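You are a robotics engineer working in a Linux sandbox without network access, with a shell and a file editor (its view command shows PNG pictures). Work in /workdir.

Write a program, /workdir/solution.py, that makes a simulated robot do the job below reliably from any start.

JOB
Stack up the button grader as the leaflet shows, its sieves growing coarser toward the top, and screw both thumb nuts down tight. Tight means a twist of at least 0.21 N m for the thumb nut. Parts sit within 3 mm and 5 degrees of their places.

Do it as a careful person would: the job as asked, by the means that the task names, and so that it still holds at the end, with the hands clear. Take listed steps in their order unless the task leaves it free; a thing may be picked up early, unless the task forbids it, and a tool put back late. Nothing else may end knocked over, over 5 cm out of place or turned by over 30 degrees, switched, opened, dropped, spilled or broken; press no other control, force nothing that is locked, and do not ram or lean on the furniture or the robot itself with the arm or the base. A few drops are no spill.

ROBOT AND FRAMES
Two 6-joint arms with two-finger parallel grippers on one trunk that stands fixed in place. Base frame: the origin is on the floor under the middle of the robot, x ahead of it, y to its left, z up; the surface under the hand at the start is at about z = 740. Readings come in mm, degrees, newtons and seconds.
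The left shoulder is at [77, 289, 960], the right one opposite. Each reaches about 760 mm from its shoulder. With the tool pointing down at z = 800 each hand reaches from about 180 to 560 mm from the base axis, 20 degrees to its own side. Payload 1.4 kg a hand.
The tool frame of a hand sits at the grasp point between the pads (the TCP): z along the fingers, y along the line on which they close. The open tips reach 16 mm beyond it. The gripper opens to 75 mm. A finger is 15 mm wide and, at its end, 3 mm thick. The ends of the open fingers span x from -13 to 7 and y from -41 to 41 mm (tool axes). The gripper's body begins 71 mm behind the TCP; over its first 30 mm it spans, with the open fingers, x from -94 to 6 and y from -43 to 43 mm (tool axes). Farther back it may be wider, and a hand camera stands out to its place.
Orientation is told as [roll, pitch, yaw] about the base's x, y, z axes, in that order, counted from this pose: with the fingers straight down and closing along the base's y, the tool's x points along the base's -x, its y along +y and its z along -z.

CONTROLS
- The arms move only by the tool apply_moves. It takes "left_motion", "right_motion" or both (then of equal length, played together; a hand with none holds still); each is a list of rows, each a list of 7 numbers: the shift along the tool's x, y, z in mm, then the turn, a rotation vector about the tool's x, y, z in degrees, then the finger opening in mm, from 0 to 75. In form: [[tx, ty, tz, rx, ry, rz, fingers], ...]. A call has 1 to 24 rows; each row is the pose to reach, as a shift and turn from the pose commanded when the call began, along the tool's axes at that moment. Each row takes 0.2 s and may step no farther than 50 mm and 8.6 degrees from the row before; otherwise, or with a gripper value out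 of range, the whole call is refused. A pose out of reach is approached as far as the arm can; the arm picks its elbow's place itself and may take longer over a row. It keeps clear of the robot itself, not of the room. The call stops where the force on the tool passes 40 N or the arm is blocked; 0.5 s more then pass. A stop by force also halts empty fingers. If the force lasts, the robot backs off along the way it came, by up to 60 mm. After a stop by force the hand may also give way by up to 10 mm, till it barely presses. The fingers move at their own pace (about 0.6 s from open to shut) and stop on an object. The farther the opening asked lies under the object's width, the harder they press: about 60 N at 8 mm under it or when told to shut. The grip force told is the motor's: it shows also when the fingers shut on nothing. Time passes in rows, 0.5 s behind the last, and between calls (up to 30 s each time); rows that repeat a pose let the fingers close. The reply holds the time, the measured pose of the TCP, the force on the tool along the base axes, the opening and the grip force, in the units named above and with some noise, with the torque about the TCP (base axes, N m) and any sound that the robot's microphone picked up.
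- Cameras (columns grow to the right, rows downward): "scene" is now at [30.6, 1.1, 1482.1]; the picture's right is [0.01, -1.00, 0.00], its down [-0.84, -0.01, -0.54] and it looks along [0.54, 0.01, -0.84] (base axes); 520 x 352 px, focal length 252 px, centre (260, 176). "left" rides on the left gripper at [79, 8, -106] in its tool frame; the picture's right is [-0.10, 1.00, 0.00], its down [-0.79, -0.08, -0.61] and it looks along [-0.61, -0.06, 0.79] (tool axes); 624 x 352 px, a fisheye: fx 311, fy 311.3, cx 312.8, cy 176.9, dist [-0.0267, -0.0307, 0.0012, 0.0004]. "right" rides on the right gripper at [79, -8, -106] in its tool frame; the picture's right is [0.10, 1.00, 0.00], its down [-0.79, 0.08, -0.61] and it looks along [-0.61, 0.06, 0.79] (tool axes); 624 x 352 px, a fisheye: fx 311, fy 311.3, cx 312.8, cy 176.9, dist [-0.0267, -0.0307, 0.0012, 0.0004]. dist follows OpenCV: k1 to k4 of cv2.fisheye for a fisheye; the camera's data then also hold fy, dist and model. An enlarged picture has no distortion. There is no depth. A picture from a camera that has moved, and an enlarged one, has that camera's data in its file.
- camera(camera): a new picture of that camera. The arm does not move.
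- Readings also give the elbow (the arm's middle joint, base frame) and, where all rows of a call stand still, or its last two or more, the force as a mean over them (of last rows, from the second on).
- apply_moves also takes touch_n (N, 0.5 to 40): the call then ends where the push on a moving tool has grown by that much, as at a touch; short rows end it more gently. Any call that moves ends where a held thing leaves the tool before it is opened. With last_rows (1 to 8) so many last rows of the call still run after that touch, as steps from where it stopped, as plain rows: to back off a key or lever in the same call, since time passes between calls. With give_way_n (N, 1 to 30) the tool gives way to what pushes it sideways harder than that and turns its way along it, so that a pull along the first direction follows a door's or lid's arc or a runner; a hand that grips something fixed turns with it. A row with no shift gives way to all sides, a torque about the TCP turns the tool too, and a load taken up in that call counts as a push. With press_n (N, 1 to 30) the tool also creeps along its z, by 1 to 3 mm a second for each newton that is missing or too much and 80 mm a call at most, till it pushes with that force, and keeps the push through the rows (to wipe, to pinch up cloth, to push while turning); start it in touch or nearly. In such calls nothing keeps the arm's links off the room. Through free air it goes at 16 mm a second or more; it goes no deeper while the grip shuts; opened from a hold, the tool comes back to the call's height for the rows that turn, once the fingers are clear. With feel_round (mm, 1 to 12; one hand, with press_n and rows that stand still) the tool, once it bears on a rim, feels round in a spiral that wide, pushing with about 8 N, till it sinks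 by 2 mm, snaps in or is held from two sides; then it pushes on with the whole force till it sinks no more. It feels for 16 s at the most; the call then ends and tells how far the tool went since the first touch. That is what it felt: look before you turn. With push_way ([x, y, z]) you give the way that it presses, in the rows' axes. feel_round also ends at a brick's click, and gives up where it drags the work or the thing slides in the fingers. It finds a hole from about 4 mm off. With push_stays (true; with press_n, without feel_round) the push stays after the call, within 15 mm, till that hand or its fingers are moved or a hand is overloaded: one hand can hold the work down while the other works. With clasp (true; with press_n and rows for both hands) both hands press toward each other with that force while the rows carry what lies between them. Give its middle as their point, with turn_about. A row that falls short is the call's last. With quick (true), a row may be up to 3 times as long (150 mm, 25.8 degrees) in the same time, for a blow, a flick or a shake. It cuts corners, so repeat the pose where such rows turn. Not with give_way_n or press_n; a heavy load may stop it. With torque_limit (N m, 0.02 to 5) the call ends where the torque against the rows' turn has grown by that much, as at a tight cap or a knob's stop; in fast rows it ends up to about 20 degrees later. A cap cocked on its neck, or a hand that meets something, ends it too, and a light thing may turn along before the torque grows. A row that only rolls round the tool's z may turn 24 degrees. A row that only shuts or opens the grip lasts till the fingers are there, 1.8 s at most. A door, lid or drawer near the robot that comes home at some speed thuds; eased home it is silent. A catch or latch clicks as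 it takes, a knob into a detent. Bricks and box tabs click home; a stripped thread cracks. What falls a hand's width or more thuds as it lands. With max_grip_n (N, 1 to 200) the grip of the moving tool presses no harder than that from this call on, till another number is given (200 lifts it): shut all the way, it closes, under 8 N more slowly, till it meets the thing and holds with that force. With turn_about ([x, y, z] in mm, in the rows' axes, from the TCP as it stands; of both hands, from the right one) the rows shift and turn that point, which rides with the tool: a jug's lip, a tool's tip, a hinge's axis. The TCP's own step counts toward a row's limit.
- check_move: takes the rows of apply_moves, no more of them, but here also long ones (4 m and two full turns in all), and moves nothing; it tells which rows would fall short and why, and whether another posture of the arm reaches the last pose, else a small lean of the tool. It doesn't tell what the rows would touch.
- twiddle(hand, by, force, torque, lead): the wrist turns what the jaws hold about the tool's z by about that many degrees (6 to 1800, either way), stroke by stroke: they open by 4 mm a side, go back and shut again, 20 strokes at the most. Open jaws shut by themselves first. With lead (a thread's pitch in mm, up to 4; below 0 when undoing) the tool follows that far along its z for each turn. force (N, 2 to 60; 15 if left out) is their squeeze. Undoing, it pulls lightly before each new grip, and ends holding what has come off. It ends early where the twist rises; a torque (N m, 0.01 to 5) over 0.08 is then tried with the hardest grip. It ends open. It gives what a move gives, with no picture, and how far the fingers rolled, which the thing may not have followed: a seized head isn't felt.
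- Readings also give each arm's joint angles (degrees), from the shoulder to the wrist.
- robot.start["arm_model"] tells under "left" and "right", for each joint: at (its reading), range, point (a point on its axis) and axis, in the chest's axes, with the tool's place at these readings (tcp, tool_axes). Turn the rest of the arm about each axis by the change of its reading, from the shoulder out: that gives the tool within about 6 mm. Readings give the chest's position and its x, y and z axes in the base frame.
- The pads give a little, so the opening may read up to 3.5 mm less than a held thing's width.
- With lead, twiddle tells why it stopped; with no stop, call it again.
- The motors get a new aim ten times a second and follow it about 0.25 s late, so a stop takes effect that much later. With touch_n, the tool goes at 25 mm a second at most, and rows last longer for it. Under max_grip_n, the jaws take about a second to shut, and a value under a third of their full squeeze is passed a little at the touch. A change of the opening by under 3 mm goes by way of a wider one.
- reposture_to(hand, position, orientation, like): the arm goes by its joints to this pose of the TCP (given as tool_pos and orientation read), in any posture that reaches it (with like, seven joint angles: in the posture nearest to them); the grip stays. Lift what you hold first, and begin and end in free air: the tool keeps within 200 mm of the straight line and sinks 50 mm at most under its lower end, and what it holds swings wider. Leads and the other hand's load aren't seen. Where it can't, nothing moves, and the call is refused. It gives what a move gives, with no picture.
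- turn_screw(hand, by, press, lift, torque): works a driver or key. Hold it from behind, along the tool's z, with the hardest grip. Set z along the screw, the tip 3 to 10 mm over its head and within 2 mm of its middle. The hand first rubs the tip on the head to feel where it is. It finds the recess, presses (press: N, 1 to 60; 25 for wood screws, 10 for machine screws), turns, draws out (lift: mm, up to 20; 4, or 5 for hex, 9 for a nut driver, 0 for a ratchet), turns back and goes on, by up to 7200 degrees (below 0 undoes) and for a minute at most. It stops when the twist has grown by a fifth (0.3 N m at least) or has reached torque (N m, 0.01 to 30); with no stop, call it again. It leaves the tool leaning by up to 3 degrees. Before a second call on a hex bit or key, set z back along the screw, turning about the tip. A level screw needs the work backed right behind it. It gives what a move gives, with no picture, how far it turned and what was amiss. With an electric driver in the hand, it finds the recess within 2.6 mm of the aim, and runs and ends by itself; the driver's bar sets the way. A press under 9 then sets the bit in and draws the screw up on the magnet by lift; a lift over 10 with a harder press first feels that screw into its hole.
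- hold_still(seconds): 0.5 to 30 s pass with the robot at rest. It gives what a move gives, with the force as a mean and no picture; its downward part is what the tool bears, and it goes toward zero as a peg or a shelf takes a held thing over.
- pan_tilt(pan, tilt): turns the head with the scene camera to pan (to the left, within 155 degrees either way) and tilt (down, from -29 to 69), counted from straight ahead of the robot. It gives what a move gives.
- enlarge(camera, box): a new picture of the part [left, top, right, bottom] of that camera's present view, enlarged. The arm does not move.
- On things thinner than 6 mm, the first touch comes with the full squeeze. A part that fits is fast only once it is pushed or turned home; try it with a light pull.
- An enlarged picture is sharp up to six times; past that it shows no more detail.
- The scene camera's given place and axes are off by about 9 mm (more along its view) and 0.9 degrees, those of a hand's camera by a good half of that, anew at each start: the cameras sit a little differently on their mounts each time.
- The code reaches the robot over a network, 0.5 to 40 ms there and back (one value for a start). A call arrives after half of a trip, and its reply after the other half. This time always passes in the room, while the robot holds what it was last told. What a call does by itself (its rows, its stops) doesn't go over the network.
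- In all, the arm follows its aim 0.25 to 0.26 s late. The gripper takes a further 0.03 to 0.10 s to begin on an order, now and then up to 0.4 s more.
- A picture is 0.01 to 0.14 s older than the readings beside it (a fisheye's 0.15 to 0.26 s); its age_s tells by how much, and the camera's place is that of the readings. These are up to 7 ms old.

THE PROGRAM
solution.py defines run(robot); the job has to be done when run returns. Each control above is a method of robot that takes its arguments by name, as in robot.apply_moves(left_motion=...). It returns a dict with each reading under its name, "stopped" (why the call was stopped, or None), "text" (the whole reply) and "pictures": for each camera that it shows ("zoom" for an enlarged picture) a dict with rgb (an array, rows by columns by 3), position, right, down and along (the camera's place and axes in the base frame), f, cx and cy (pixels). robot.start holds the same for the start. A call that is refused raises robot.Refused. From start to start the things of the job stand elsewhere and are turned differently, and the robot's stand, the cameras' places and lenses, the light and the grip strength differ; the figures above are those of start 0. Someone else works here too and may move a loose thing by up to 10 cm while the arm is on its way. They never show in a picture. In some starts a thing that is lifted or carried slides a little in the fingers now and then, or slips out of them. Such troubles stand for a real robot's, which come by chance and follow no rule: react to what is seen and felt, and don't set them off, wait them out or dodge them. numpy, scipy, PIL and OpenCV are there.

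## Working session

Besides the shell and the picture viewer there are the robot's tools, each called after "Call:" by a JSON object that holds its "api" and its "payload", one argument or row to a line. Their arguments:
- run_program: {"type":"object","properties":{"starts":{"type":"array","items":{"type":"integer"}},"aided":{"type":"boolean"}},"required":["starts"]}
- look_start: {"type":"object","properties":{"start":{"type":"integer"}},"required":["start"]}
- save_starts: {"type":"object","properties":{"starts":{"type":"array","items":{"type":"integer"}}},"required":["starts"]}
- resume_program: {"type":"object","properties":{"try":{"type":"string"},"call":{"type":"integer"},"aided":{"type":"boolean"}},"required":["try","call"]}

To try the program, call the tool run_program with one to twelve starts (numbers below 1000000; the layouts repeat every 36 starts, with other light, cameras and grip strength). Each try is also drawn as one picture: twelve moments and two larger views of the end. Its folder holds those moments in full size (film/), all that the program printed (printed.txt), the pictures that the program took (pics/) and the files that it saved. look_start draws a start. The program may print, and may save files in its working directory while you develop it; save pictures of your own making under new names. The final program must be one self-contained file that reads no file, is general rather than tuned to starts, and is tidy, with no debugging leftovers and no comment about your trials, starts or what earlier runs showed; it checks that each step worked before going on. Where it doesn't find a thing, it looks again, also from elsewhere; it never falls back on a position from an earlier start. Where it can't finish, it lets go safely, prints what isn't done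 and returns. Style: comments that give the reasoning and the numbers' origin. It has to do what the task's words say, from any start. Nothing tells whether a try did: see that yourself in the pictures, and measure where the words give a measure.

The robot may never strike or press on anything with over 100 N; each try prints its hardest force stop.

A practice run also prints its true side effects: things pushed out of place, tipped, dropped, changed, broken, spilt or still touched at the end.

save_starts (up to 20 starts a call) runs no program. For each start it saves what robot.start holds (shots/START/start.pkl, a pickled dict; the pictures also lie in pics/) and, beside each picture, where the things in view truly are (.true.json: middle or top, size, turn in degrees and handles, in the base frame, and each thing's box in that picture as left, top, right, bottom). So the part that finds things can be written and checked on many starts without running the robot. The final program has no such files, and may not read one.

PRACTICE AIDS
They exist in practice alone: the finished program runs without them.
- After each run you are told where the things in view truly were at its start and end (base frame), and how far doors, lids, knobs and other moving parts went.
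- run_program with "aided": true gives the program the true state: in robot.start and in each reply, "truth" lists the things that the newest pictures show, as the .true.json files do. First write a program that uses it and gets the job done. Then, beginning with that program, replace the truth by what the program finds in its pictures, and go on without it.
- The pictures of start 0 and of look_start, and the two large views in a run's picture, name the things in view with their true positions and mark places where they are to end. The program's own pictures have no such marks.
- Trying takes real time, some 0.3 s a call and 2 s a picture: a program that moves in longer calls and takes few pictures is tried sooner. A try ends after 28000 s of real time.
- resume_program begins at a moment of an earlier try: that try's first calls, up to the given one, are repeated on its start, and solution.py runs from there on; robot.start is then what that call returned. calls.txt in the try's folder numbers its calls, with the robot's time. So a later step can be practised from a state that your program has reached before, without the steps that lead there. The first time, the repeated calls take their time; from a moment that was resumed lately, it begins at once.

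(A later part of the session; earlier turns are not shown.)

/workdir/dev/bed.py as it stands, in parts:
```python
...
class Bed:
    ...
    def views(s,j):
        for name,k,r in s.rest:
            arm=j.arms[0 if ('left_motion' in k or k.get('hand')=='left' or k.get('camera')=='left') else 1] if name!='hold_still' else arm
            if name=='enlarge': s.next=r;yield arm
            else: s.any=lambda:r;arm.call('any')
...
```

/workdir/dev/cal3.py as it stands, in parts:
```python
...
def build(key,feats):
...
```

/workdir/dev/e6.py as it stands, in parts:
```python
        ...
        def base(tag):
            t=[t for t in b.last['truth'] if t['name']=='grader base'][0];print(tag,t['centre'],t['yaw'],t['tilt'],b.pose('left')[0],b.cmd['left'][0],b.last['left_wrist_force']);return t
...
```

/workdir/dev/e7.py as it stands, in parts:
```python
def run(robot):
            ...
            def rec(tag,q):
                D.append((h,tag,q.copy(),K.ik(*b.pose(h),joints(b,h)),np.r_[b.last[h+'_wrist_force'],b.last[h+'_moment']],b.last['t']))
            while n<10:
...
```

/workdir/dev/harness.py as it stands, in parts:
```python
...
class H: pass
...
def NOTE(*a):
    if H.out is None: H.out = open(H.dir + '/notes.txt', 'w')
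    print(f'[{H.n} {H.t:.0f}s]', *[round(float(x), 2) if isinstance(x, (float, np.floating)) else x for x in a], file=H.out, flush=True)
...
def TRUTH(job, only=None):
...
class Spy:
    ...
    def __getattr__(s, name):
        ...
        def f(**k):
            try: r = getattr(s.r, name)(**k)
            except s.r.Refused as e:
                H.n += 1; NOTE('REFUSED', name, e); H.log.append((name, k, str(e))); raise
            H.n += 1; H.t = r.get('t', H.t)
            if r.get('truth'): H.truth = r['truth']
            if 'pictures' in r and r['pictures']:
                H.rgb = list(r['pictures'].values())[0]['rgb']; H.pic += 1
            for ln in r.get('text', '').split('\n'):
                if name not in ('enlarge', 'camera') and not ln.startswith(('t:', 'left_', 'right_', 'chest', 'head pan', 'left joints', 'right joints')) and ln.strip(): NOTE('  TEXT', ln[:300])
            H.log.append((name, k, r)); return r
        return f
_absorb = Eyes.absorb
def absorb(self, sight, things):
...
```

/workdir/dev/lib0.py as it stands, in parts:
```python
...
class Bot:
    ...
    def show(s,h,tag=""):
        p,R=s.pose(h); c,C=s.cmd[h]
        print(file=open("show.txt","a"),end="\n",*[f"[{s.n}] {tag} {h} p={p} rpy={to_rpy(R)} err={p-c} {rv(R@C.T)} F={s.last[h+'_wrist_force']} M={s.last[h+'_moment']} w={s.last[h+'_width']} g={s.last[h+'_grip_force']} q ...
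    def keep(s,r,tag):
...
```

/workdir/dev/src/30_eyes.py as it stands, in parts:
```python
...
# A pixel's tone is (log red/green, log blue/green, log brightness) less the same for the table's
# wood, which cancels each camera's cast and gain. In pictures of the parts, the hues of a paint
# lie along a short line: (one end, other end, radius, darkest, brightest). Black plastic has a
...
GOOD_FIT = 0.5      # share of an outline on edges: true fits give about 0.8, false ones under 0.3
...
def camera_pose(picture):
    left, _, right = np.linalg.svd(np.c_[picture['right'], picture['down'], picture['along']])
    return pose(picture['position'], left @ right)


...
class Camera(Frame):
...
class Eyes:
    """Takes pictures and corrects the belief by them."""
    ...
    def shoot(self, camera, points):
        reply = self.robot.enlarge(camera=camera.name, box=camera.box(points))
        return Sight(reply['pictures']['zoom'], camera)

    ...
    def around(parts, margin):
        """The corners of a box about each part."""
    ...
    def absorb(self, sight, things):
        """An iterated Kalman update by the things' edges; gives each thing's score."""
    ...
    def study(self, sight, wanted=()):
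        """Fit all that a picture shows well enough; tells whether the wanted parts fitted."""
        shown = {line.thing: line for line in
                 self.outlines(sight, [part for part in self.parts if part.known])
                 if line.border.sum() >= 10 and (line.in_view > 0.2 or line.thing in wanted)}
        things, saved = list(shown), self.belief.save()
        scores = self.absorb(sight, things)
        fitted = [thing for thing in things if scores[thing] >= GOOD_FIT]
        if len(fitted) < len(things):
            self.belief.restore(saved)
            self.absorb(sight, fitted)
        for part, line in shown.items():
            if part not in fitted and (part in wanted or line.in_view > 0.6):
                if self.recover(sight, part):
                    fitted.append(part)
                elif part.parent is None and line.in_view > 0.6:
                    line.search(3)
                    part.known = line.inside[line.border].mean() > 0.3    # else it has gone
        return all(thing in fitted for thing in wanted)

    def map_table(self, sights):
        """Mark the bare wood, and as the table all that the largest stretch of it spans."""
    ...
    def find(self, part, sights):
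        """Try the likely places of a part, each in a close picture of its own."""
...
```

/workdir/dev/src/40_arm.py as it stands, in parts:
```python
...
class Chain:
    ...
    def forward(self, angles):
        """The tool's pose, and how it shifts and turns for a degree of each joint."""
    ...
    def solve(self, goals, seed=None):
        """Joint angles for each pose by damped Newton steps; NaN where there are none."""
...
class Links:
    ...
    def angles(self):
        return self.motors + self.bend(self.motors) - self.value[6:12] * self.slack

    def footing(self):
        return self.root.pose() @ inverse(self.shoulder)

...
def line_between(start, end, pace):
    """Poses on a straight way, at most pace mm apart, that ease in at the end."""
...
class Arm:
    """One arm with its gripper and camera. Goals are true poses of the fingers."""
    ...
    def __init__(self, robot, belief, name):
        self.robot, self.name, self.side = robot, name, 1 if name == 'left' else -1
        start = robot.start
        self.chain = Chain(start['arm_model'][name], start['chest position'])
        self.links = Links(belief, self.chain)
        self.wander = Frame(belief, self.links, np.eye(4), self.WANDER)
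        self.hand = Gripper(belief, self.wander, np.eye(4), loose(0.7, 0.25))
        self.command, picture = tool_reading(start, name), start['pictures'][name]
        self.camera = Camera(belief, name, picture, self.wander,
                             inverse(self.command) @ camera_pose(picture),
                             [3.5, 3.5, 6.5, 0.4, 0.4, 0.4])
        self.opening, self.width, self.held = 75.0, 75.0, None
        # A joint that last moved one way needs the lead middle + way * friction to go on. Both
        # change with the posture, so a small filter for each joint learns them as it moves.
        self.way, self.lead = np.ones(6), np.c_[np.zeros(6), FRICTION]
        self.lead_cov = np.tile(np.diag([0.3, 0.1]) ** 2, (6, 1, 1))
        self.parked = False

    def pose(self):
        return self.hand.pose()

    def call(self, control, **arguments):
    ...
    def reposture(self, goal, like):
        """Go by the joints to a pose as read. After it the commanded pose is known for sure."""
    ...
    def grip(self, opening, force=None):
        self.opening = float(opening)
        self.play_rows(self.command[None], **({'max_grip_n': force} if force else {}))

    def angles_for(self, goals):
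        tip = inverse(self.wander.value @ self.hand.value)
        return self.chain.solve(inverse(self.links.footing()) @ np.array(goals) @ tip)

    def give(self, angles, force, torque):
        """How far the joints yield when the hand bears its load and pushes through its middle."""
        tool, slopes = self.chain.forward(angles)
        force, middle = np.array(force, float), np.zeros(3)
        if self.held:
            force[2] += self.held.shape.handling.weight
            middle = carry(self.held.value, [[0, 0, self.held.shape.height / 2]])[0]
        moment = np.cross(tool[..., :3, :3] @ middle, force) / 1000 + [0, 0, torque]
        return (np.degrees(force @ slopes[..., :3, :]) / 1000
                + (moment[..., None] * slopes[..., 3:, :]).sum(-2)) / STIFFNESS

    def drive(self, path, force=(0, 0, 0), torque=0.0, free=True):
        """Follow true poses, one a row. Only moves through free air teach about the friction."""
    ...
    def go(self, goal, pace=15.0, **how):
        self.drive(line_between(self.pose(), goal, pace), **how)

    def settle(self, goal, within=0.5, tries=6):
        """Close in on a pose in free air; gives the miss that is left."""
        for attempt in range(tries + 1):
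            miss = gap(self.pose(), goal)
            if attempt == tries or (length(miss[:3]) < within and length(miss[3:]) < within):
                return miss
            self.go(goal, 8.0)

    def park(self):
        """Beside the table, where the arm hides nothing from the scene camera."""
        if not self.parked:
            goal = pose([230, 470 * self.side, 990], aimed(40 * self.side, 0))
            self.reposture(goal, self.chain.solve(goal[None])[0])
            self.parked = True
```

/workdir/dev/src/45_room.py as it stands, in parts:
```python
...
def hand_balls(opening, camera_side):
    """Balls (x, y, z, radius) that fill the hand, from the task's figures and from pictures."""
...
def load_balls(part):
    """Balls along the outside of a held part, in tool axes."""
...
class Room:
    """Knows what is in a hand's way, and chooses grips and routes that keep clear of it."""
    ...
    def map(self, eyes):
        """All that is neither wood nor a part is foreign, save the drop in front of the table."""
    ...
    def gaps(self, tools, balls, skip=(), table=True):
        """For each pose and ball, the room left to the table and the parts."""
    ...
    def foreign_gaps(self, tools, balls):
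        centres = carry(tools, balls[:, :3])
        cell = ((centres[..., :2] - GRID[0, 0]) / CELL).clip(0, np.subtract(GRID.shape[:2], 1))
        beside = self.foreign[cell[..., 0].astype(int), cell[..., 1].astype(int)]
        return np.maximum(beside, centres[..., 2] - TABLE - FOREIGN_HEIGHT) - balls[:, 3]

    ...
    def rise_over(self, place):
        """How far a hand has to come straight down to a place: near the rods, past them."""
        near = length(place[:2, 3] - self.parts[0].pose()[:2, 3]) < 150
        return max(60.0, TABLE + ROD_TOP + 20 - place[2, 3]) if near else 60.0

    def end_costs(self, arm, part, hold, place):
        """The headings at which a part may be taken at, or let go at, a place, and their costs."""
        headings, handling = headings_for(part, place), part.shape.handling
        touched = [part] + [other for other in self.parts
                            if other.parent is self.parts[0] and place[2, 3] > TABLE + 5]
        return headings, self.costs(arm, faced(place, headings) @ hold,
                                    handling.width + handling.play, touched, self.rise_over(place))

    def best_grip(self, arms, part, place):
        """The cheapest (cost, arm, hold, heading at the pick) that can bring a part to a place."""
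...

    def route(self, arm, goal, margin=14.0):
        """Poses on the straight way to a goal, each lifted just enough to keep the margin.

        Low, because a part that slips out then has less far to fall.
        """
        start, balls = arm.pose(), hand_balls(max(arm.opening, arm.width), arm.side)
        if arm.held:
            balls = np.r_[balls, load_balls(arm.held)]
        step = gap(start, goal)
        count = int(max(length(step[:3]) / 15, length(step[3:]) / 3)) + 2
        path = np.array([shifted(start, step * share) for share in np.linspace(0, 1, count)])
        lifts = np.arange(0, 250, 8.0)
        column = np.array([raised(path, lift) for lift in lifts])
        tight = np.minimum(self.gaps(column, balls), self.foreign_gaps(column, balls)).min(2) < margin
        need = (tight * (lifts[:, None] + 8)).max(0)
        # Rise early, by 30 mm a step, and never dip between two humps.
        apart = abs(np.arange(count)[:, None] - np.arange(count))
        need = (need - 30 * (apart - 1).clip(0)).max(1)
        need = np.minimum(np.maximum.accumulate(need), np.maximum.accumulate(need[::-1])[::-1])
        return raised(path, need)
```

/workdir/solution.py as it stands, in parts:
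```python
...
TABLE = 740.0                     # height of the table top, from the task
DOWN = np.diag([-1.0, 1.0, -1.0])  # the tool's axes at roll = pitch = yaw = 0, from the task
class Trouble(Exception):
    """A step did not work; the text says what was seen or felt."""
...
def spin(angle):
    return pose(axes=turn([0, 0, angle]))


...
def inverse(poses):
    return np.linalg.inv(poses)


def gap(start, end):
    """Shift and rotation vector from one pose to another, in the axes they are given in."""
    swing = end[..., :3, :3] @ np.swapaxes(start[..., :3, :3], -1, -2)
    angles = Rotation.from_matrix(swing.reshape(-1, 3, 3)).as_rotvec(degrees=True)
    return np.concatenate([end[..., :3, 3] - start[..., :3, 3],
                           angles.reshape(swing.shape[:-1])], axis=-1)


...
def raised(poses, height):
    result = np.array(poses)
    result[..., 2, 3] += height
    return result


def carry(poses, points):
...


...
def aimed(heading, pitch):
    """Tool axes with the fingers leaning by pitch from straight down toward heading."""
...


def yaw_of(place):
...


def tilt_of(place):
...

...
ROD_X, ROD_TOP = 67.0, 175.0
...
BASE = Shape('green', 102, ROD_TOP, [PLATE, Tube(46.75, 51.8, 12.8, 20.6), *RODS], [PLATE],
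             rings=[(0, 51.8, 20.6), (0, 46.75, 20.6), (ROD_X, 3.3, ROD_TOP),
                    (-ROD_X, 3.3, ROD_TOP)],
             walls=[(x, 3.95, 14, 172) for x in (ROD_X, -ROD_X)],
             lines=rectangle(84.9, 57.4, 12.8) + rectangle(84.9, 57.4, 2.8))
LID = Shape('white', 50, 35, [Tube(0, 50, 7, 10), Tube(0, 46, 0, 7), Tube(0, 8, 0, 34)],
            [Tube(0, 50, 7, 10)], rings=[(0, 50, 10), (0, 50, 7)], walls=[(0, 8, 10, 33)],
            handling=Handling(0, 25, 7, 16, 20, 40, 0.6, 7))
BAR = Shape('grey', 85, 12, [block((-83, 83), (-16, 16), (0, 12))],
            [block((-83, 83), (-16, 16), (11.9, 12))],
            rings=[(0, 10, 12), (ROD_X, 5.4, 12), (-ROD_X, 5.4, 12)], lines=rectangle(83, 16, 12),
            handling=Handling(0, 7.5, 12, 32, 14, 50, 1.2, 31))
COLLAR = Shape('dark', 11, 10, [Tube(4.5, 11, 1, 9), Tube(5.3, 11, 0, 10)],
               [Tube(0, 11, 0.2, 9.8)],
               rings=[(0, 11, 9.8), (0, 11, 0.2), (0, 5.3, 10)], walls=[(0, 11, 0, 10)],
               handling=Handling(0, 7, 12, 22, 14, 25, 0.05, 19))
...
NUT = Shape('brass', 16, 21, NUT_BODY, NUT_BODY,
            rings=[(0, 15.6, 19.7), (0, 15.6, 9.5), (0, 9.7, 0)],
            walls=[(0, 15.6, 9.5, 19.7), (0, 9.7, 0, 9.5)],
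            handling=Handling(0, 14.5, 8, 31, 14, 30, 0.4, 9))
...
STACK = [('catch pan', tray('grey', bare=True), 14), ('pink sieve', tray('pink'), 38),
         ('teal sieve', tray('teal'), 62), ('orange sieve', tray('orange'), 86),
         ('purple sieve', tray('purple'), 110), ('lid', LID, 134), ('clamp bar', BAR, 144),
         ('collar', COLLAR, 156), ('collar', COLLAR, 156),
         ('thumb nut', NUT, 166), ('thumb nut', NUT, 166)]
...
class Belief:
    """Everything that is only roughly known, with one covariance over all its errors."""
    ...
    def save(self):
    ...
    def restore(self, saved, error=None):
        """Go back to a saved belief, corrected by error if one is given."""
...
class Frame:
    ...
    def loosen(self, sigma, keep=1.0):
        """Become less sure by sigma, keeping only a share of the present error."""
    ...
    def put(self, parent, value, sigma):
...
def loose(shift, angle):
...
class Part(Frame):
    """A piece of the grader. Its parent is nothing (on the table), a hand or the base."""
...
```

View /workdir/start0/pics/000_scene.png

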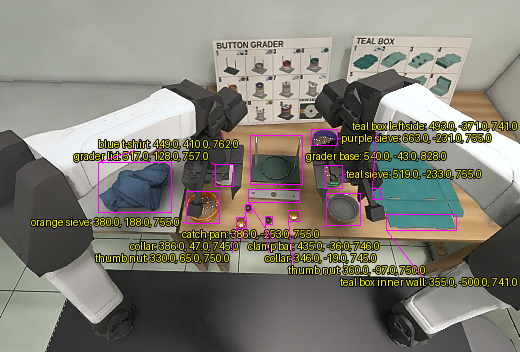

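```bash
cd /workdir; export OMP_NUM_THREADS=1 OPENBLAS_NUM_THREADS=1; cat runs/012_start10/printed.txt | head -30; python3 - <<'E'
import pickle
L=pickle.load(open('dev/layouts.pkl','rb'))
print(L[0][:3])
for n in range(20):
    print(n,' '.join(f"{t['name'].replace('grader ','')[:4]}({t['centre'][0]:.0f},{t['centre'][1]:.0f}"+(f",{t['yaw']%180:.0f}" if t['name'] in('grader base','clamp bar') else '')+")" for t in L[n] if any(k in t['name'] for k in ('grader','pan','sieve','bar','collar','nut'))))
E
```

```text
[{'name': 'grader base', 'centre': [540.0, -43.0, 828.0], 'size': [170.0, 115.0, 175.0], 'yaw': -92.0, 'tilt': 0, 'foot_top_z': [740.0, 915.0], 'box': [250, 135, 302, 184]}, {'name': 'catch pan', 'centre': [386.0, -253.0, 755.0], 'size': [100.0, 100.0, 31.0], 'yaw': -108.0, 'tilt': 0, 'foot_top_z': [740.0, 771.0], 'box': [326, 193, 360, 225]}, {'name': 'pink sieve', 'centre': [660.0, 201.0, 755.0], 'size': [100.0, 100.0, 31.0], 'yaw': -167.0, 'tilt': 0, 'foot_top_z': [740.0, 771.0]}]
0 base(540,-43,88) catc(386,-253) pink(660,201) teal(519,-233) oran(380,188) purp(663,-231) lid(517,128) clam(435,-36,88) coll(346,-19) coll(386,47) thum(330,65) thum(360,-97)
1 base(532,-98,140) catc(346,-291) pink(635,102) teal(477,-308) oran(316,118) purp(633,-293) lid(469,133) clam(386,-82,84) coll(470,28) coll(253,-186) thum(320,-50) thum(316,-116)
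2 base(510,24,76) catc(333,-157) pink(621,213) teal(471,-174) oran(329,177) purp(625,-214) lid(467,229) clam(379,14,85) coll(353,300) coll(323,-1) thum(309,55) thum(298,-57)
3 base(571,11,164) catc(300,-247) pink(614,172) teal(451,-236) oran(329,190) purp(606,-148) lid(470,173) clam(380,-69,102) coll(281,-78) coll(507,-126) thum(305,-3) thum(351,70)
4 base(575,3,76) catc(349,-226) pink(641,210) teal(472,-181) oran(335,216) purp(626,-202) lid(475,205) clam(386,46,99) coll(300,-90) coll(466,-57) thum(355,-75) thum(299,79)
5 base(477,118,83) catc(273,-113) pink(584,307) teal(424,-86) oran(254,270) purp(581,-136) lid(390,314) clam(606,94,84) coll(266,181) coll(260,78) thum(345,220) thum(265,-11)
6 base(551,104,86) catc(389,-118) pink(678,277) teal(525,-72) oran(389,269) purp(673,-113) lid(555,281) clam(427,85,81) coll(503,-173) coll(359,44) thum(349,138) thum(670,113)
7 base(529,-51,156) catc(335,-213) pink(607,155) teal(464,-238) oran(348,186) purp(615,-238) lid(468,147) clam(381,-43,90) coll(269,92) coll(325,-127) thum(324,20) thum(296,-75)
8 base(526,106,163) catc(337,-100) pink(615,283) teal(473,-160) oran(308,266) purp(623,-126) lid(450,258) clam(374,92,101) coll(481,-24) coll(619,-14) thum(274,-14) thum(305,169)
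9 base(637,93,1) catc(322,-164) pink(666,254) teal(510,-149) oran(373,276) purp(683,-162) lid(520,239) clam(468,81,71) coll(461,-66) coll(370,-31) thum(346,152) thum(315,41)
10 base(529,77,94) catc(251,-114) pink(588,259) teal(406,-140) oran(289,253) purp(578,-99) lid(420,260) clam(380,73,135) coll(500,341) coll(240,79) thum(240,150) thum(255,-11)
11 base(561,-66,105) catc(304,-221) pink(605,113) teal(465,-296) oran(317,136) purp(608,-248) lid(468,112) clam(398,-107,93) coll(454,-33) coll(298,-332) thum(339,41) thum(276,-42)
12 base(515,-25,90) catc(338,-202) pink(604,172) teal(472,-249) oran(319,173) purp(606,-209) lid(480,169) clam(398,-28,103) coll(623,-97) coll(324,-92) thum(294,34) thum(341,-304)
13 base(636,7,57) catc(367,-206) pink(688,219) teal(520,-160) oran(371,179) purp(655,-192) lid(512,204) clam(463,44,90) coll(346,51) coll(322,-73) thum(398,88) thum(383,-67)
14 base(559,108,175) catc(340,-60) pink(564,276) teal(469,-60) oran(325,403) purp(605,-57) lid(437,273) clam(401,100,98) coll(327,125) coll(322,-160) thum(323,241) thum(320,78)
15 base(589,57,54) catc(372,-141) pink(659,256) teal(528,-116) oran(381,262) purp(662,-172) lid(528,254) clam(445,75,90) coll(332,20) coll(392,113) thum(344,171) thum(385,-6)
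16 base(532,110,3) catc(326,-106) pink(615,270) teal(486,-91) oran(340,231) purp(608,-104) lid(457,270) clam(392,75,93) coll(651,53) coll(321,-204) thum(299,-7) thum(409,-201)
17 base(522,18,8) catc(334,-224) pink(660,159) teal(494,-236) oran(338,163) purp(645,-201) lid(468,163) clam(396,-54,88) coll(571,-114) coll(469,-130) thum(384,68) thum(346,14)
18 base(530,-22,86) catc(337,-225) pink(611,165) teal(470,-210) oran(329,201) purp(613,-238) lid(470,160) clam(426,-37,97) coll(315,113) coll(343,-29) thum(274,-65) thum(381,106)
19 base(554,73,98) catc(392,-150) pink(659,281) teal(520,-128) oran(338,282) purp(657,-169) lid(486,256) clam(448,77,94) coll(358,97) coll(371,-37) thum(662,102) thum(702,-17)
```

```bash
cd /workdir; rm dev/src/50_tmp.py; python3 - <<'E'
import re
p='dev/src/45_room.py';s=open(p).read()
a=s.index('    def route(self')
s=s[:a]+'''    def route(self, arm, goal, margin=14.0):
        """Poses on the joints' straight way to a goal, each lifted just enough for the margin.

        Low, because a part that slips out then has less far to fall.
        """
        start, end = arm.links.angles(), arm.angles_for([goal])[0]
        if not np.isfinite(end).all():
            raise Trouble(f"a pose is out of the {arm.name} arm's reach")
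        balls = hand_balls(max(arm.opening, arm.width), arm.side)
        if arm.held:
            balls = np.r_[balls, load_balls(arm.held)]
        count = int(abs((end - start) / [2.2, 3, 3, 5, 5, 7]).max()) + 2    # some 20 mm a step
        path, lifts = arm.poses_for(np.linspace(start, end, count)), np.arange(0, 250, 8.0)
        column = np.array([raised(path, lift) for lift in lifts])
        room = np.minimum(self.gaps(column, balls), self.foreign_gaps(column, balls)).min(2)
        need = path[:, 2, 3] + ((room < margin) * (lifts[:, None] + 8)).max(0)
        # Rise a step early, then by 30 mm a step at most, and never dip between two humps.
        apart = abs(np.arange(count)[:, None] - np.arange(count))
        high = np.where(need > path[:, 2, 3], need, 0)
        need = np.maximum(need, (high - 30 * (apart - 1).clip(0)).max(1))
        need = np.minimum(np.maximum.accumulate(need), np.maximum.accumulate(need[::-1])[::-1])
        path = raised(path, need - path[:, 2, 3])
        return [*line_between(arm.pose(), path[0], 20), *path[1:-1],
                *line_between(path[-2], path[-1], 20), *line_between(path[-1], goal, 20)]
'''
open(p,'w').write(s)
p='dev/src/40_arm.py';s=open(p).read()
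s=s.replace('''    def give(self, angles''','''    def poses_for(self, angles):
        tip = self.wander.value @ self.hand.value
        return self.links.footing() @ self.chain.forward(angles)[0] @ tip

    def give(self, angles''')
s=s.replace('''        if not self.parked:
            goal = pose([230, 470 * self.side, 990], aimed(40 * self.side, 0))
            self.reposture(goal, self.chain.solve(goal[None])[0])
            self.parked = True
''','''        self.reposture(self.berth, self.chain.solve(self.berth[None])[0])
        self.parked = True
''')
s=s.replace('''        self.parked = False

    def pose(self):
        return self.hand.pose()''','''        self.berth, self.parked = pose([230, 470 * self.side, 990], aimed(40 * self.side, 0)), False

    def pose(self):
        return self.hand.pose()''')
open(p,'w').write(s)
p='dev/src/30_eyes.py';s=open(p).read()
s=s.replace('''tells whether the wanted parts fitted."""''','''gives the parts that fitted."""''')
s=s.replace("        return all(thing in fitted for thing in wanted)","        return fitted")
open(p,'w').write(s)
E
cat > dev/src/50_job.py <<'E'


# ----------------------------------------------------------------------------------- the job

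# Poses that turn every joint both ways over the work, to learn an arm's errors from:
# (x, y and heading toward the arm's own side, pitch, finger opening).
VIEWS = ((330, 200, -5, 0, 75), (390, 90, -65, 12, 40), (400, 200, 15, 20, 15),
         (300, 110, -35, 0, 55))


class Job:
    def __init__(self, robot):
        self.robot, self.belief = robot, Belief()
        self.base = Part(self.belief, 'base', BASE)
        self.stack = [Part(self.belief, *entry) for entry in STACK]
        self.parts = [self.base, *self.stack]
        self.arms = [Arm(robot, self.belief, name) for name in ('left', 'right')]
        self.eyes, self.room = Eyes(robot, self.belief, self.parts), Room(self.parts)
        self.eyes.grippers = [arm.hand for arm in self.arms]

    # ---- looking

    def begin(self):
        for arm in self.arms:
            arm.park()
        self.robot.pan_tilt(pan=0, tilt=60)
        picture = self.robot.camera(camera='scene')['pictures']['scene']
        self.scene = Camera(self.belief, 'scene', picture, None, camera_pose(picture),
                            [6, 6, 10, 0.7, 0.7, 0.7])
        self.survey()
        self.room.map(self.eyes)
        for arm in self.arms:
            self.calibrate(arm)

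    def survey(self):
        """With the arms out of the way, look over the table for the parts that are not known."""
        for arm in self.arms:
            self.park(arm)
        tile = np.array(list(itertools.product((-170, 170), (-200, 200), [TABLE])))
        sights = [self.eyes.shoot(self.scene, tile + [x, y, 0])
                  for x in (340, 620) for y in (0, -330, 330)]
        if self.eyes.table is None:
            self.eyes.map_table(sights)
        for part in sorted(self.parts, key=lambda p: (p.shape is not LID, -p.shape.radius)):
            if not part.known:
                self.eyes.find(part, sights)
        NOTE('survey: missing', [p.name for p in self.parts if not p.known]); TRUTH(self)

    def calibrate(self, arm):
        self.use(arm)
        for x, y, heading, pitch, arm.opening in VIEWS:
            self.travel(arm, pose([x, arm.side * y, 960], aimed(arm.side * heading, pitch)))
            arm.call('hold_still', seconds=0.5)
            sight = self.eyes.shoot(arm.camera, carry(arm.camera.pose(),
                                                      [(-0.62, -0.62, 1), (0.62, 0.62, 1)]))
            saved = self.belief.save()
            if self.eyes.absorb(sight, [arm.hand])[arm.hand] < GOOD_FIT:
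                self.belief.restore(saved)
            self.eyes.study(sight)
        TRUTH(self)

    def look(self, arm, *parts):
        """A hand picture of some parts; it lags, so the arm rests first."""
        arm.call('hold_still', seconds=0.5)
        return self.eyes.study(self.eyes.shoot(arm.camera, self.eyes.around(parts, 20)), parts)

    # ---- moving

    def travel(self, arm, goal):
        arm.drive(self.room.route(arm, goal))

    def park(self, arm):
        if not arm.parked:
            self.travel(arm, arm.berth)
            arm.park()

    def use(self, arm):
        """Only one arm is ever over the table."""
        self.park(self.arms[arm is self.arms[0]])

    def pick(self, arm, part, hold, heading):
        handling = part.shape.handling
        self.use(arm)

        def grasp():
            place = part.pose()
            turned = heading - yaw_of(place)
            return place @ spin(180 * round(turned / 180) if part.shape is BAR else turned) @ hold

        rise = self.room.rise_over(part.pose())
        arm.opening = handling.width + handling.play
        self.travel(arm, raised(grasp(), rise))
        for height in (50, 24):
            arm.go(raised(grasp(), height))
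            if part not in self.look(arm, part):
                part.known = False
                raise Trouble(f'the {part.name} is not where it was seen')
        NOTE('settle', arm.settle(raised(grasp(), 20), 0.8))
        arm.go(grasp(), 8)
        NOTE('grasp miss', gap(arm.pose(), grasp()))
        NOTE('settle', arm.settle(grasp(), 1.0, tries=2))
        arm.grip(0, handling.squeeze)
        NOTE('gripped', part.name, arm.width, arm.reply[arm.name + '_grip_force'], gap(arm.pose(), grasp())); TRUTH(self, [part])
        if not -4 < arm.width - handling.width < 2 or arm.width < 0.6:
            raise Trouble(f'the fingers closed to {arm.width} mm on the {part.name}')
        # The pads square the part up across the fingers; along them it stays as it stood.
        slip = (inverse(grasp()) @ arm.pose())[:3, 3] * [1, 0, 1]
        part.put(arm.hand, inverse(hold @ pose(slip)), [1.5 if handling.aside else 0.7, 0.5, 0.7, 1.5, 1.5, 1.5])
        arm.held = part
        arm.go(raised(arm.pose(), rise), free=False)
        if part not in self.look(arm, part):
            raise Trouble(f'the {part.name} is not to be seen in the hand')
        NOTE('in hand', gap(inverse(hold), part.value)); TRUTH(self, [part])

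    def lower(self, arm, seat):
        """Bring the held part over its seat on the base, and set it in."""
        part, handling = arm.held, arm.held.shape.handling
        place = self.base.pose() @ seat
        headings, costs = self.room.end_costs(arm, part, inverse(part.value), place)
        NOTE('place heading', headings[costs.argmin()], costs.min())
        if not np.isfinite(costs.min()):
            raise Trouble(f'the {part.name} cannot be set down as it is held')
        seat = seat @ spin(headings[costs.argmin()] - yaw_of(place))
        below = [other for other in self.parts if other.parent is self.base][-1:] or [self.base]

        def goal(height):
            return raised(self.base.pose() @ seat, height) @ inverse(part.value)

        def miss():
            return gap(self.base.pose() @ seat, part.pose())

        self.travel(arm, goal(self.room.rise_over(place)))
        self.look(arm, part, self.base)
        for attempt in range(5):
            for height in (25, 6):
                arm.go(goal(handling.entry + height), 10)
                part.loosen(loose(0.3, 0.5))
                NOTE('seen', [p.name for p in self.look(arm, part, *below)], miss()); TRUTH(self, [part, *below])
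            NOTE('settle', arm.settle(goal(handling.entry + 2.5), 0.5), miss())
            if part.shape is NUT:
                return seat
            arm.go(goal(-2), 4, free=False, force=(0, 0, -1 - handling.weight))
            NOTE('down', miss(), arm.reply[arm.name + '_wrist_force'])
            part.loosen(loose(0.3, 1))
            self.look(arm, part, *below)
            NOTE('down seen', miss()); TRUTH(self, [part, *below])
            if miss()[2] < 2.5:
                return seat
        raise Trouble(f'the {part.name} does not go into its seat')

    def release(self, arm, seat):
        part, handling = arm.held, arm.held.shape.handling
        arm.held = None
        arm.grip(handling.width + handling.play)
        part.put(self.base, seat, [0.5, 0.5, 1.0, 1.2, 1.2, 0.5])
        start = arm.pose()
        arm.go(raised(start, 45), 10, free=False)
        seen = self.look(arm, part)
        off = gap(seat, part.value)
        NOTE('released', part.name, part in seen, off); TRUTH(self, [part, self.base])
        arm.go(raised(start, self.room.rise_over(part.pose())))
        part.put(self.base, seat, [0.25, 0.25, 0.1, 0.1, 0.1, 0.3])

    def fit(self, part, seat):
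        for attempt in range(3):
            try:
                if not all(other.known for other in (part, self.base)):
                    self.survey()
                cost, arm, hold, heading = self.room.best_grip(self.arms, part, self.base.pose() @ seat)
                NOTE('PLAN', part.name, cost, arm and (arm.name, tilt_of(hold @ pose(axes=DOWN)), heading))
                self.pick(arm, part, hold, heading)
                self.release(arm, self.lower(arm, seat))
                return
            except Trouble as trouble:
                NOTE('TROUBLE', trouble)
                if part.known:
                    raise

    def do(self):
        if not hasattr(self, 'scene'):
            self.begin()
        for k, part in enumerate(self.stack[:9]):
            if part.parent is not self.base:
                CHECKPOINT(self)
                self.fit(part, pose([0 if k < 7 else ROD_X * (1, -1)[k % 2], 0, part.level]))
        CHECKPOINT(self)


def run(robot):
    JOB(robot).do()
E
python3 - <<'E'
p='/workdir/dev/harness.py';s=open(p).read()
s=s.replace("_absorb = Eyes.absorb",'''import io, base64, zlib
RESUME = None
def _consts():
    c = {'BASE': BASE, 'LID': LID, 'BAR': BAR, 'COLLAR': COLLAR, 'NUT': NUT}
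    c.update({f'T{k}': e[1] for k, e in enumerate(STACK[:5])}); return c
def CHECKPOINT(job):
    ids = {id(v): k for k, v in _consts().items()}
    class P(pickle.Pickler):
        def persistent_id(s, o):
            if isinstance(o, Spy): return 'robot'
            if isinstance(o, type) and globals().get(o.__name__) is o: return 'class ' + o.__name__
            return ids.get(id(o))
    for a in job.arms:
        if hasattr(a, 'reply'): a.reply = {k: v for k, v in a.reply.items() if k != 'pictures'}
    f = io.BytesIO()
    def dump(o):
        return o
    seen = {}
    def enc(o):
        if isinstance(o, Spy): return ('@', 'robot')
        if id(o) in ids: return ('@', ids[id(o)])
        if isinstance(o, (list, tuple)): return ('L' if isinstance(o, list) else 'T', [enc(x) for x in o]) if id(o) != id(job.parts) or 'parts' not in seen and not seen.update(parts=0) else ('P', 0)
        if globals().get(type(o).__name__) is type(o) and hasattr(o, '__dict__'):
            if id(o) in seen: return ('R', id(o))
            seen[id(o)] = 1
            return ('O', id(o), type(o).__name__, {k: enc(v) for k, v in o.__dict__.items()})
        return ('V', o)
    seen['parts'] = 0
    data = enc(job), [id(p) for p in job.parts], H.n, H.pic
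    open(f'{H.dir}/ck_{H.n}.bin', 'wb').write(zlib.compress(pickle.dumps(data))); NOTE('CHECKPOINT', H.n)
def JOB(robot):
    if not RESUME: return Job(robot)
    data, pids, H.n0, H.pic = pickle.loads(zlib.decompress(base64.b64decode(RESUME)))
    objs, parts, c = {}, [], dict(_consts(), robot=robot)
    def dec(e):
        k = e[0]
        if k == '@': return c[e[1]]
        if k == 'P': return parts
        if k in 'LT': return (list if k == 'L' else tuple)(dec(x) for x in e[1])
        if k == 'R': return objs[e[1]]
        if k == 'O':
            o = objs[e[1]] = object.__new__(globals()[e[2]])
            for n, v in e[3].items(): o.__dict__[n] = dec(v)
            return o
        return e[1]
    job = dec(data); parts += [objs[i] for i in pids]; H.n = H.n0
    return job
_absorb = Eyes.absorb''')
a=s.index("    class P(pickle.Pickler)");b=s.index("    for a in job.arms")
s=s[:a]+s[b:]
s=s.replace("""    f = io.BytesIO()
    def dump(o):
        return o
""","")
s=s.replace("""if id(o) != id(job.parts) or 'parts' not in seen and not seen.update(parts=0) else ('P', 0)""","if o is not job.parts else ('P', 0)").replace("    seen['parts'] = 0\n","")
s=s.replace("H.n += 1; NOTE('REFUSED'","NOTE('REFUSED'")
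open(p,'w').write(s)
E
cat > dev/resume.sh <<'E'
#!/bin/sh
# usage: resume.sh runs/X/ck_N.bin [extra]
cd /workdir; dev/build.sh $2; echo "RESUME = '$(base64 -w0 $1)'" >> solution.py
E
chmod +x dev/resume.sh; dev/build.sh; head -20 runs/012_start10/calls.txt; cat dev/bed.py | head -40
```

```text
1466 solution.py
1 1.4 s reposture_to
2 3.1 s reposture_to
3 4.3 s pan_tilt
4 4.3 s camera
5 4.3 s enlarge
6 4.4 s enlarge
7 4.4 s enlarge
8 4.4 s enlarge
9 4.5 s enlarge
10 4.5 s enlarge
11 4.5 s enlarge
12 4.6 s enlarge
13 4.6 s enlarge
14 4.7 s enlarge
15 4.7 s enlarge
16 4.7 s enlarge
17 4.8 s enlarge
18 4.8 s enlarge
19 4.8 s enlarge
20 4.9 s enlarge
import sys,pickle,glob,os,shutil,numpy as np,cv2
sys.path.insert(0,'/workdir')
import solution as S
RUNS=sorted(glob.glob('/workdir/runs/012_*'),key=lambda d:int(d.split('start')[1]))
class Bed:
    class Refused(Exception): pass
    def __init__(s,d):
        s.start,s.log=pickle.load(open(d+'/log.pkl','rb'));s.scene=s.log[3][2]['pictures']['scene']
        s.tiles=[l[2]['pictures']['zoom'] for l in s.log[4:24]];s.rest=s.log[24:]
        s.truth=s.log[3][2]['truth']
    def enlarge(s,camera,box):
        if camera!='scene': return s.next
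        k=min(520/(box[2]-box[0]),352/(box[3]-box[1]));c=s.scene;f=c['f']*k
        cx=260-((box[0]+box[2])/2-c['cx'])*k;cy=176-((box[1]+box[3])/2-c['cy'])*k
        out=np.zeros((352,520,3),np.uint8)
        for t in [c]+s.tiles:
            r=t['f']/f;im=t['rgb'] if r<1.3 else cv2.GaussianBlur(t['rgb'],(0,0),.4*r)
            M=np.float32([[r,0,t['cx']-.5-(cx-.5)*r],[0,r,t['cy']-.5-(cy-.5)*r]])
            w=cv2.warpAffine(im,M,(520,352),flags=cv2.WARP_INVERSE_MAP|cv2.INTER_LINEAR,borderMode=cv2.BORDER_REPLICATE)
            m=cv2.warpAffine(np.ones(im.shape[:2],np.uint8),M,(520,352),flags=cv2.WARP_INVERSE_MAP|cv2.INTER_NEAREST)>0;out[m]=w[m]
        return dict(pictures=dict(zoom=dict(c,rgb=out,f=f,cx=cx,cy=cy)),truth=s.truth)
    def views(s,j):
        for name,k,r in s.rest:
            arm=j.arms[0 if ('left_motion' in k or k.get('hand')=='left' or k.get('camera')=='left') else 1] if name!='hold_still' else arm
            if name=='enlarge': s.next=r;yield arm
            else: s.any=lambda:r;arm.call('any')
def job(d):
    b=Bed(d);S.H.dir='/workdir/pics/bed'+d.split('start')[1];shutil.rmtree(S.H.dir,ignore_errors=True);os.makedirs(S.H.dir);S.H.out=None;S.H.pic=0;S.H.truth=b.truth
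    j=S.Job(S.Spy(b))
    for a,l in zip(j.arms,b.log): b.any=lambda:l[2];a.call('any')
    j.scene=S.Camera(j.belief,'scene',b.scene,None,S.camera_pose(b.scene),[6,6,10,.7,.7,.7])
    return b,j
```

Call:
{"api": "run_program", "payload": {
  "starts": [0],
  "aided": true
}}

```text
start 0: the program ran to its end; ended at 531 s after 417 calls; force stops 0; side effects: none; picture: runs/013_start0/film.png
truly, at the start (base frame, mm): grader base middle [540.0, -43.0, 828.0], turned -92.0 degrees; catch pan middle [386.0, -253.0, 755.0], turned -108.0 degrees; pink sieve middle [660.0, 201.0, 755.0], turned -167.0 degrees; teal sieve middle [519.0, -233.0, 755.0], turned -93.0 degrees; orange sieve middle [380.0, 188.0, 755.0], turned -74.0 degrees; purple sieve middle [663.0, -231.0, 755.0], turned -104.0 degrees; grader lid middle [517.0, 128.0, 757.0], turned -101.0 degrees; clamp bar middle [435.0, -36.0, 746.0], turned -92.0 degrees; collar middle [346.0, -19.0, 745.0], turned -69.0 degrees; collar middle [386.0, 47.0, 745.0], turned -117.0 degrees; thumb nut middle [330.0, 65.0, 750.0], turned -8.0 degrees; thumb nut middle [360.0, -97.0, 750.0], turned 29.0 degrees; teal box left front ear middle [404.0, -371.0, 741.0], turned to -0.0 degrees (shut 90.0, open 0.0); teal box left side middle [493.0, -371.0, 741.0], turned to 0.0 degrees (shut 90.0, open 0.0); blue t-shirt middle [449.0, 410.0, 762.0], its own corners (two of the hem, then the upper outer ends) [[423.0, 426.0, 741.0], [466.0, 378.0, 776.0], [463.0, 330.0, 773.0], [413.0, 511.0, 746.0]], the middle of its top edge [552.0, 348.0, 744.0], 25% lying open; teal box inner wall middle [355.0, -500.0, 741.0], turned to -0.0 degrees (shut 90.0, open 0.0)
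truly, at the end (base frame, mm): grader base middle [540.0, -43.0, 828.0], turned -92.0 degrees; catch pan middle [539.0, -43.0, 770.0], turned -54.0 degrees; pink sieve middle [539.0, -44.0, 794.0], turned 152.0 degrees; teal sieve middle [538.0, -44.0, 818.0], turned -53.0 degrees; orange sieve middle [538.0, -44.0, 842.0], turned -97.0 degrees; purple sieve middle [539.0, -43.0, 866.0], turned -80.0 degrees; grader lid middle [539.0, -43.0, 892.0], turned -118.0 degrees; clamp bar middle [540.0, -43.0, 891.0], turned -92.0 degrees; collar middle [542.0, 24.0, 902.0], turned -52.0 degrees; collar middle [537.0, -110.0, 902.0], turned -158.0 degrees; thumb nut middle [330.0, 65.0, 750.0], turned -8.0 degrees; thumb nut middle [360.0, -97.0, 750.0], turned 29.0 degrees; teal box inner wall middle [355.0, -500.0, 741.0], turned to -0.0 degrees (shut 90.0, open 0.0); teal box wall top middle [381.0, -500.0, 741.0], turned to -0.0 degrees (shut 90.0, open 0.0); teal box front wall middle [406.0, -500.0, 741.0], turned to -0.0 degrees (shut 90.0, open 0.0); teal box left front ear middle [404.0, -371.0, 741.0], turned to -0.0 degrees (shut 90.0, open 0.0)
truly, parts that move: teal box left front ear turns from 90 (shut) to 0 (open) degrees: -0 at the start, -0 to -0 on the way, -0 at the end; teal box left side turns from 90 (shut) to 0 (open) degrees: 0 at the start, 0 to 0 on the way, 0 at the end; teal box inner wall turns from 90 (shut) to 0 (open) degrees: -0 at the start, -0 to -0 on the way, -0 at the end; teal box wall top turns from 90 (shut) to 0 (open) degrees: -0 at the start, -0 to -0 on the way, -0 at the end; teal box front wall turns from 90 (shut) to 0 (open) degrees: -0 at the start, -0 to -0 on the way, -0 at the end; teal box left back ear turns from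 90 (shut) to 0 (open) degrees: 0 at the start, 0 to 0 on the way, 0 at the end; teal box left lid wing turns from 90 (shut) to 0 (open) degrees: 0 at the start, 0 to 0 on the way, 0 at the end
```

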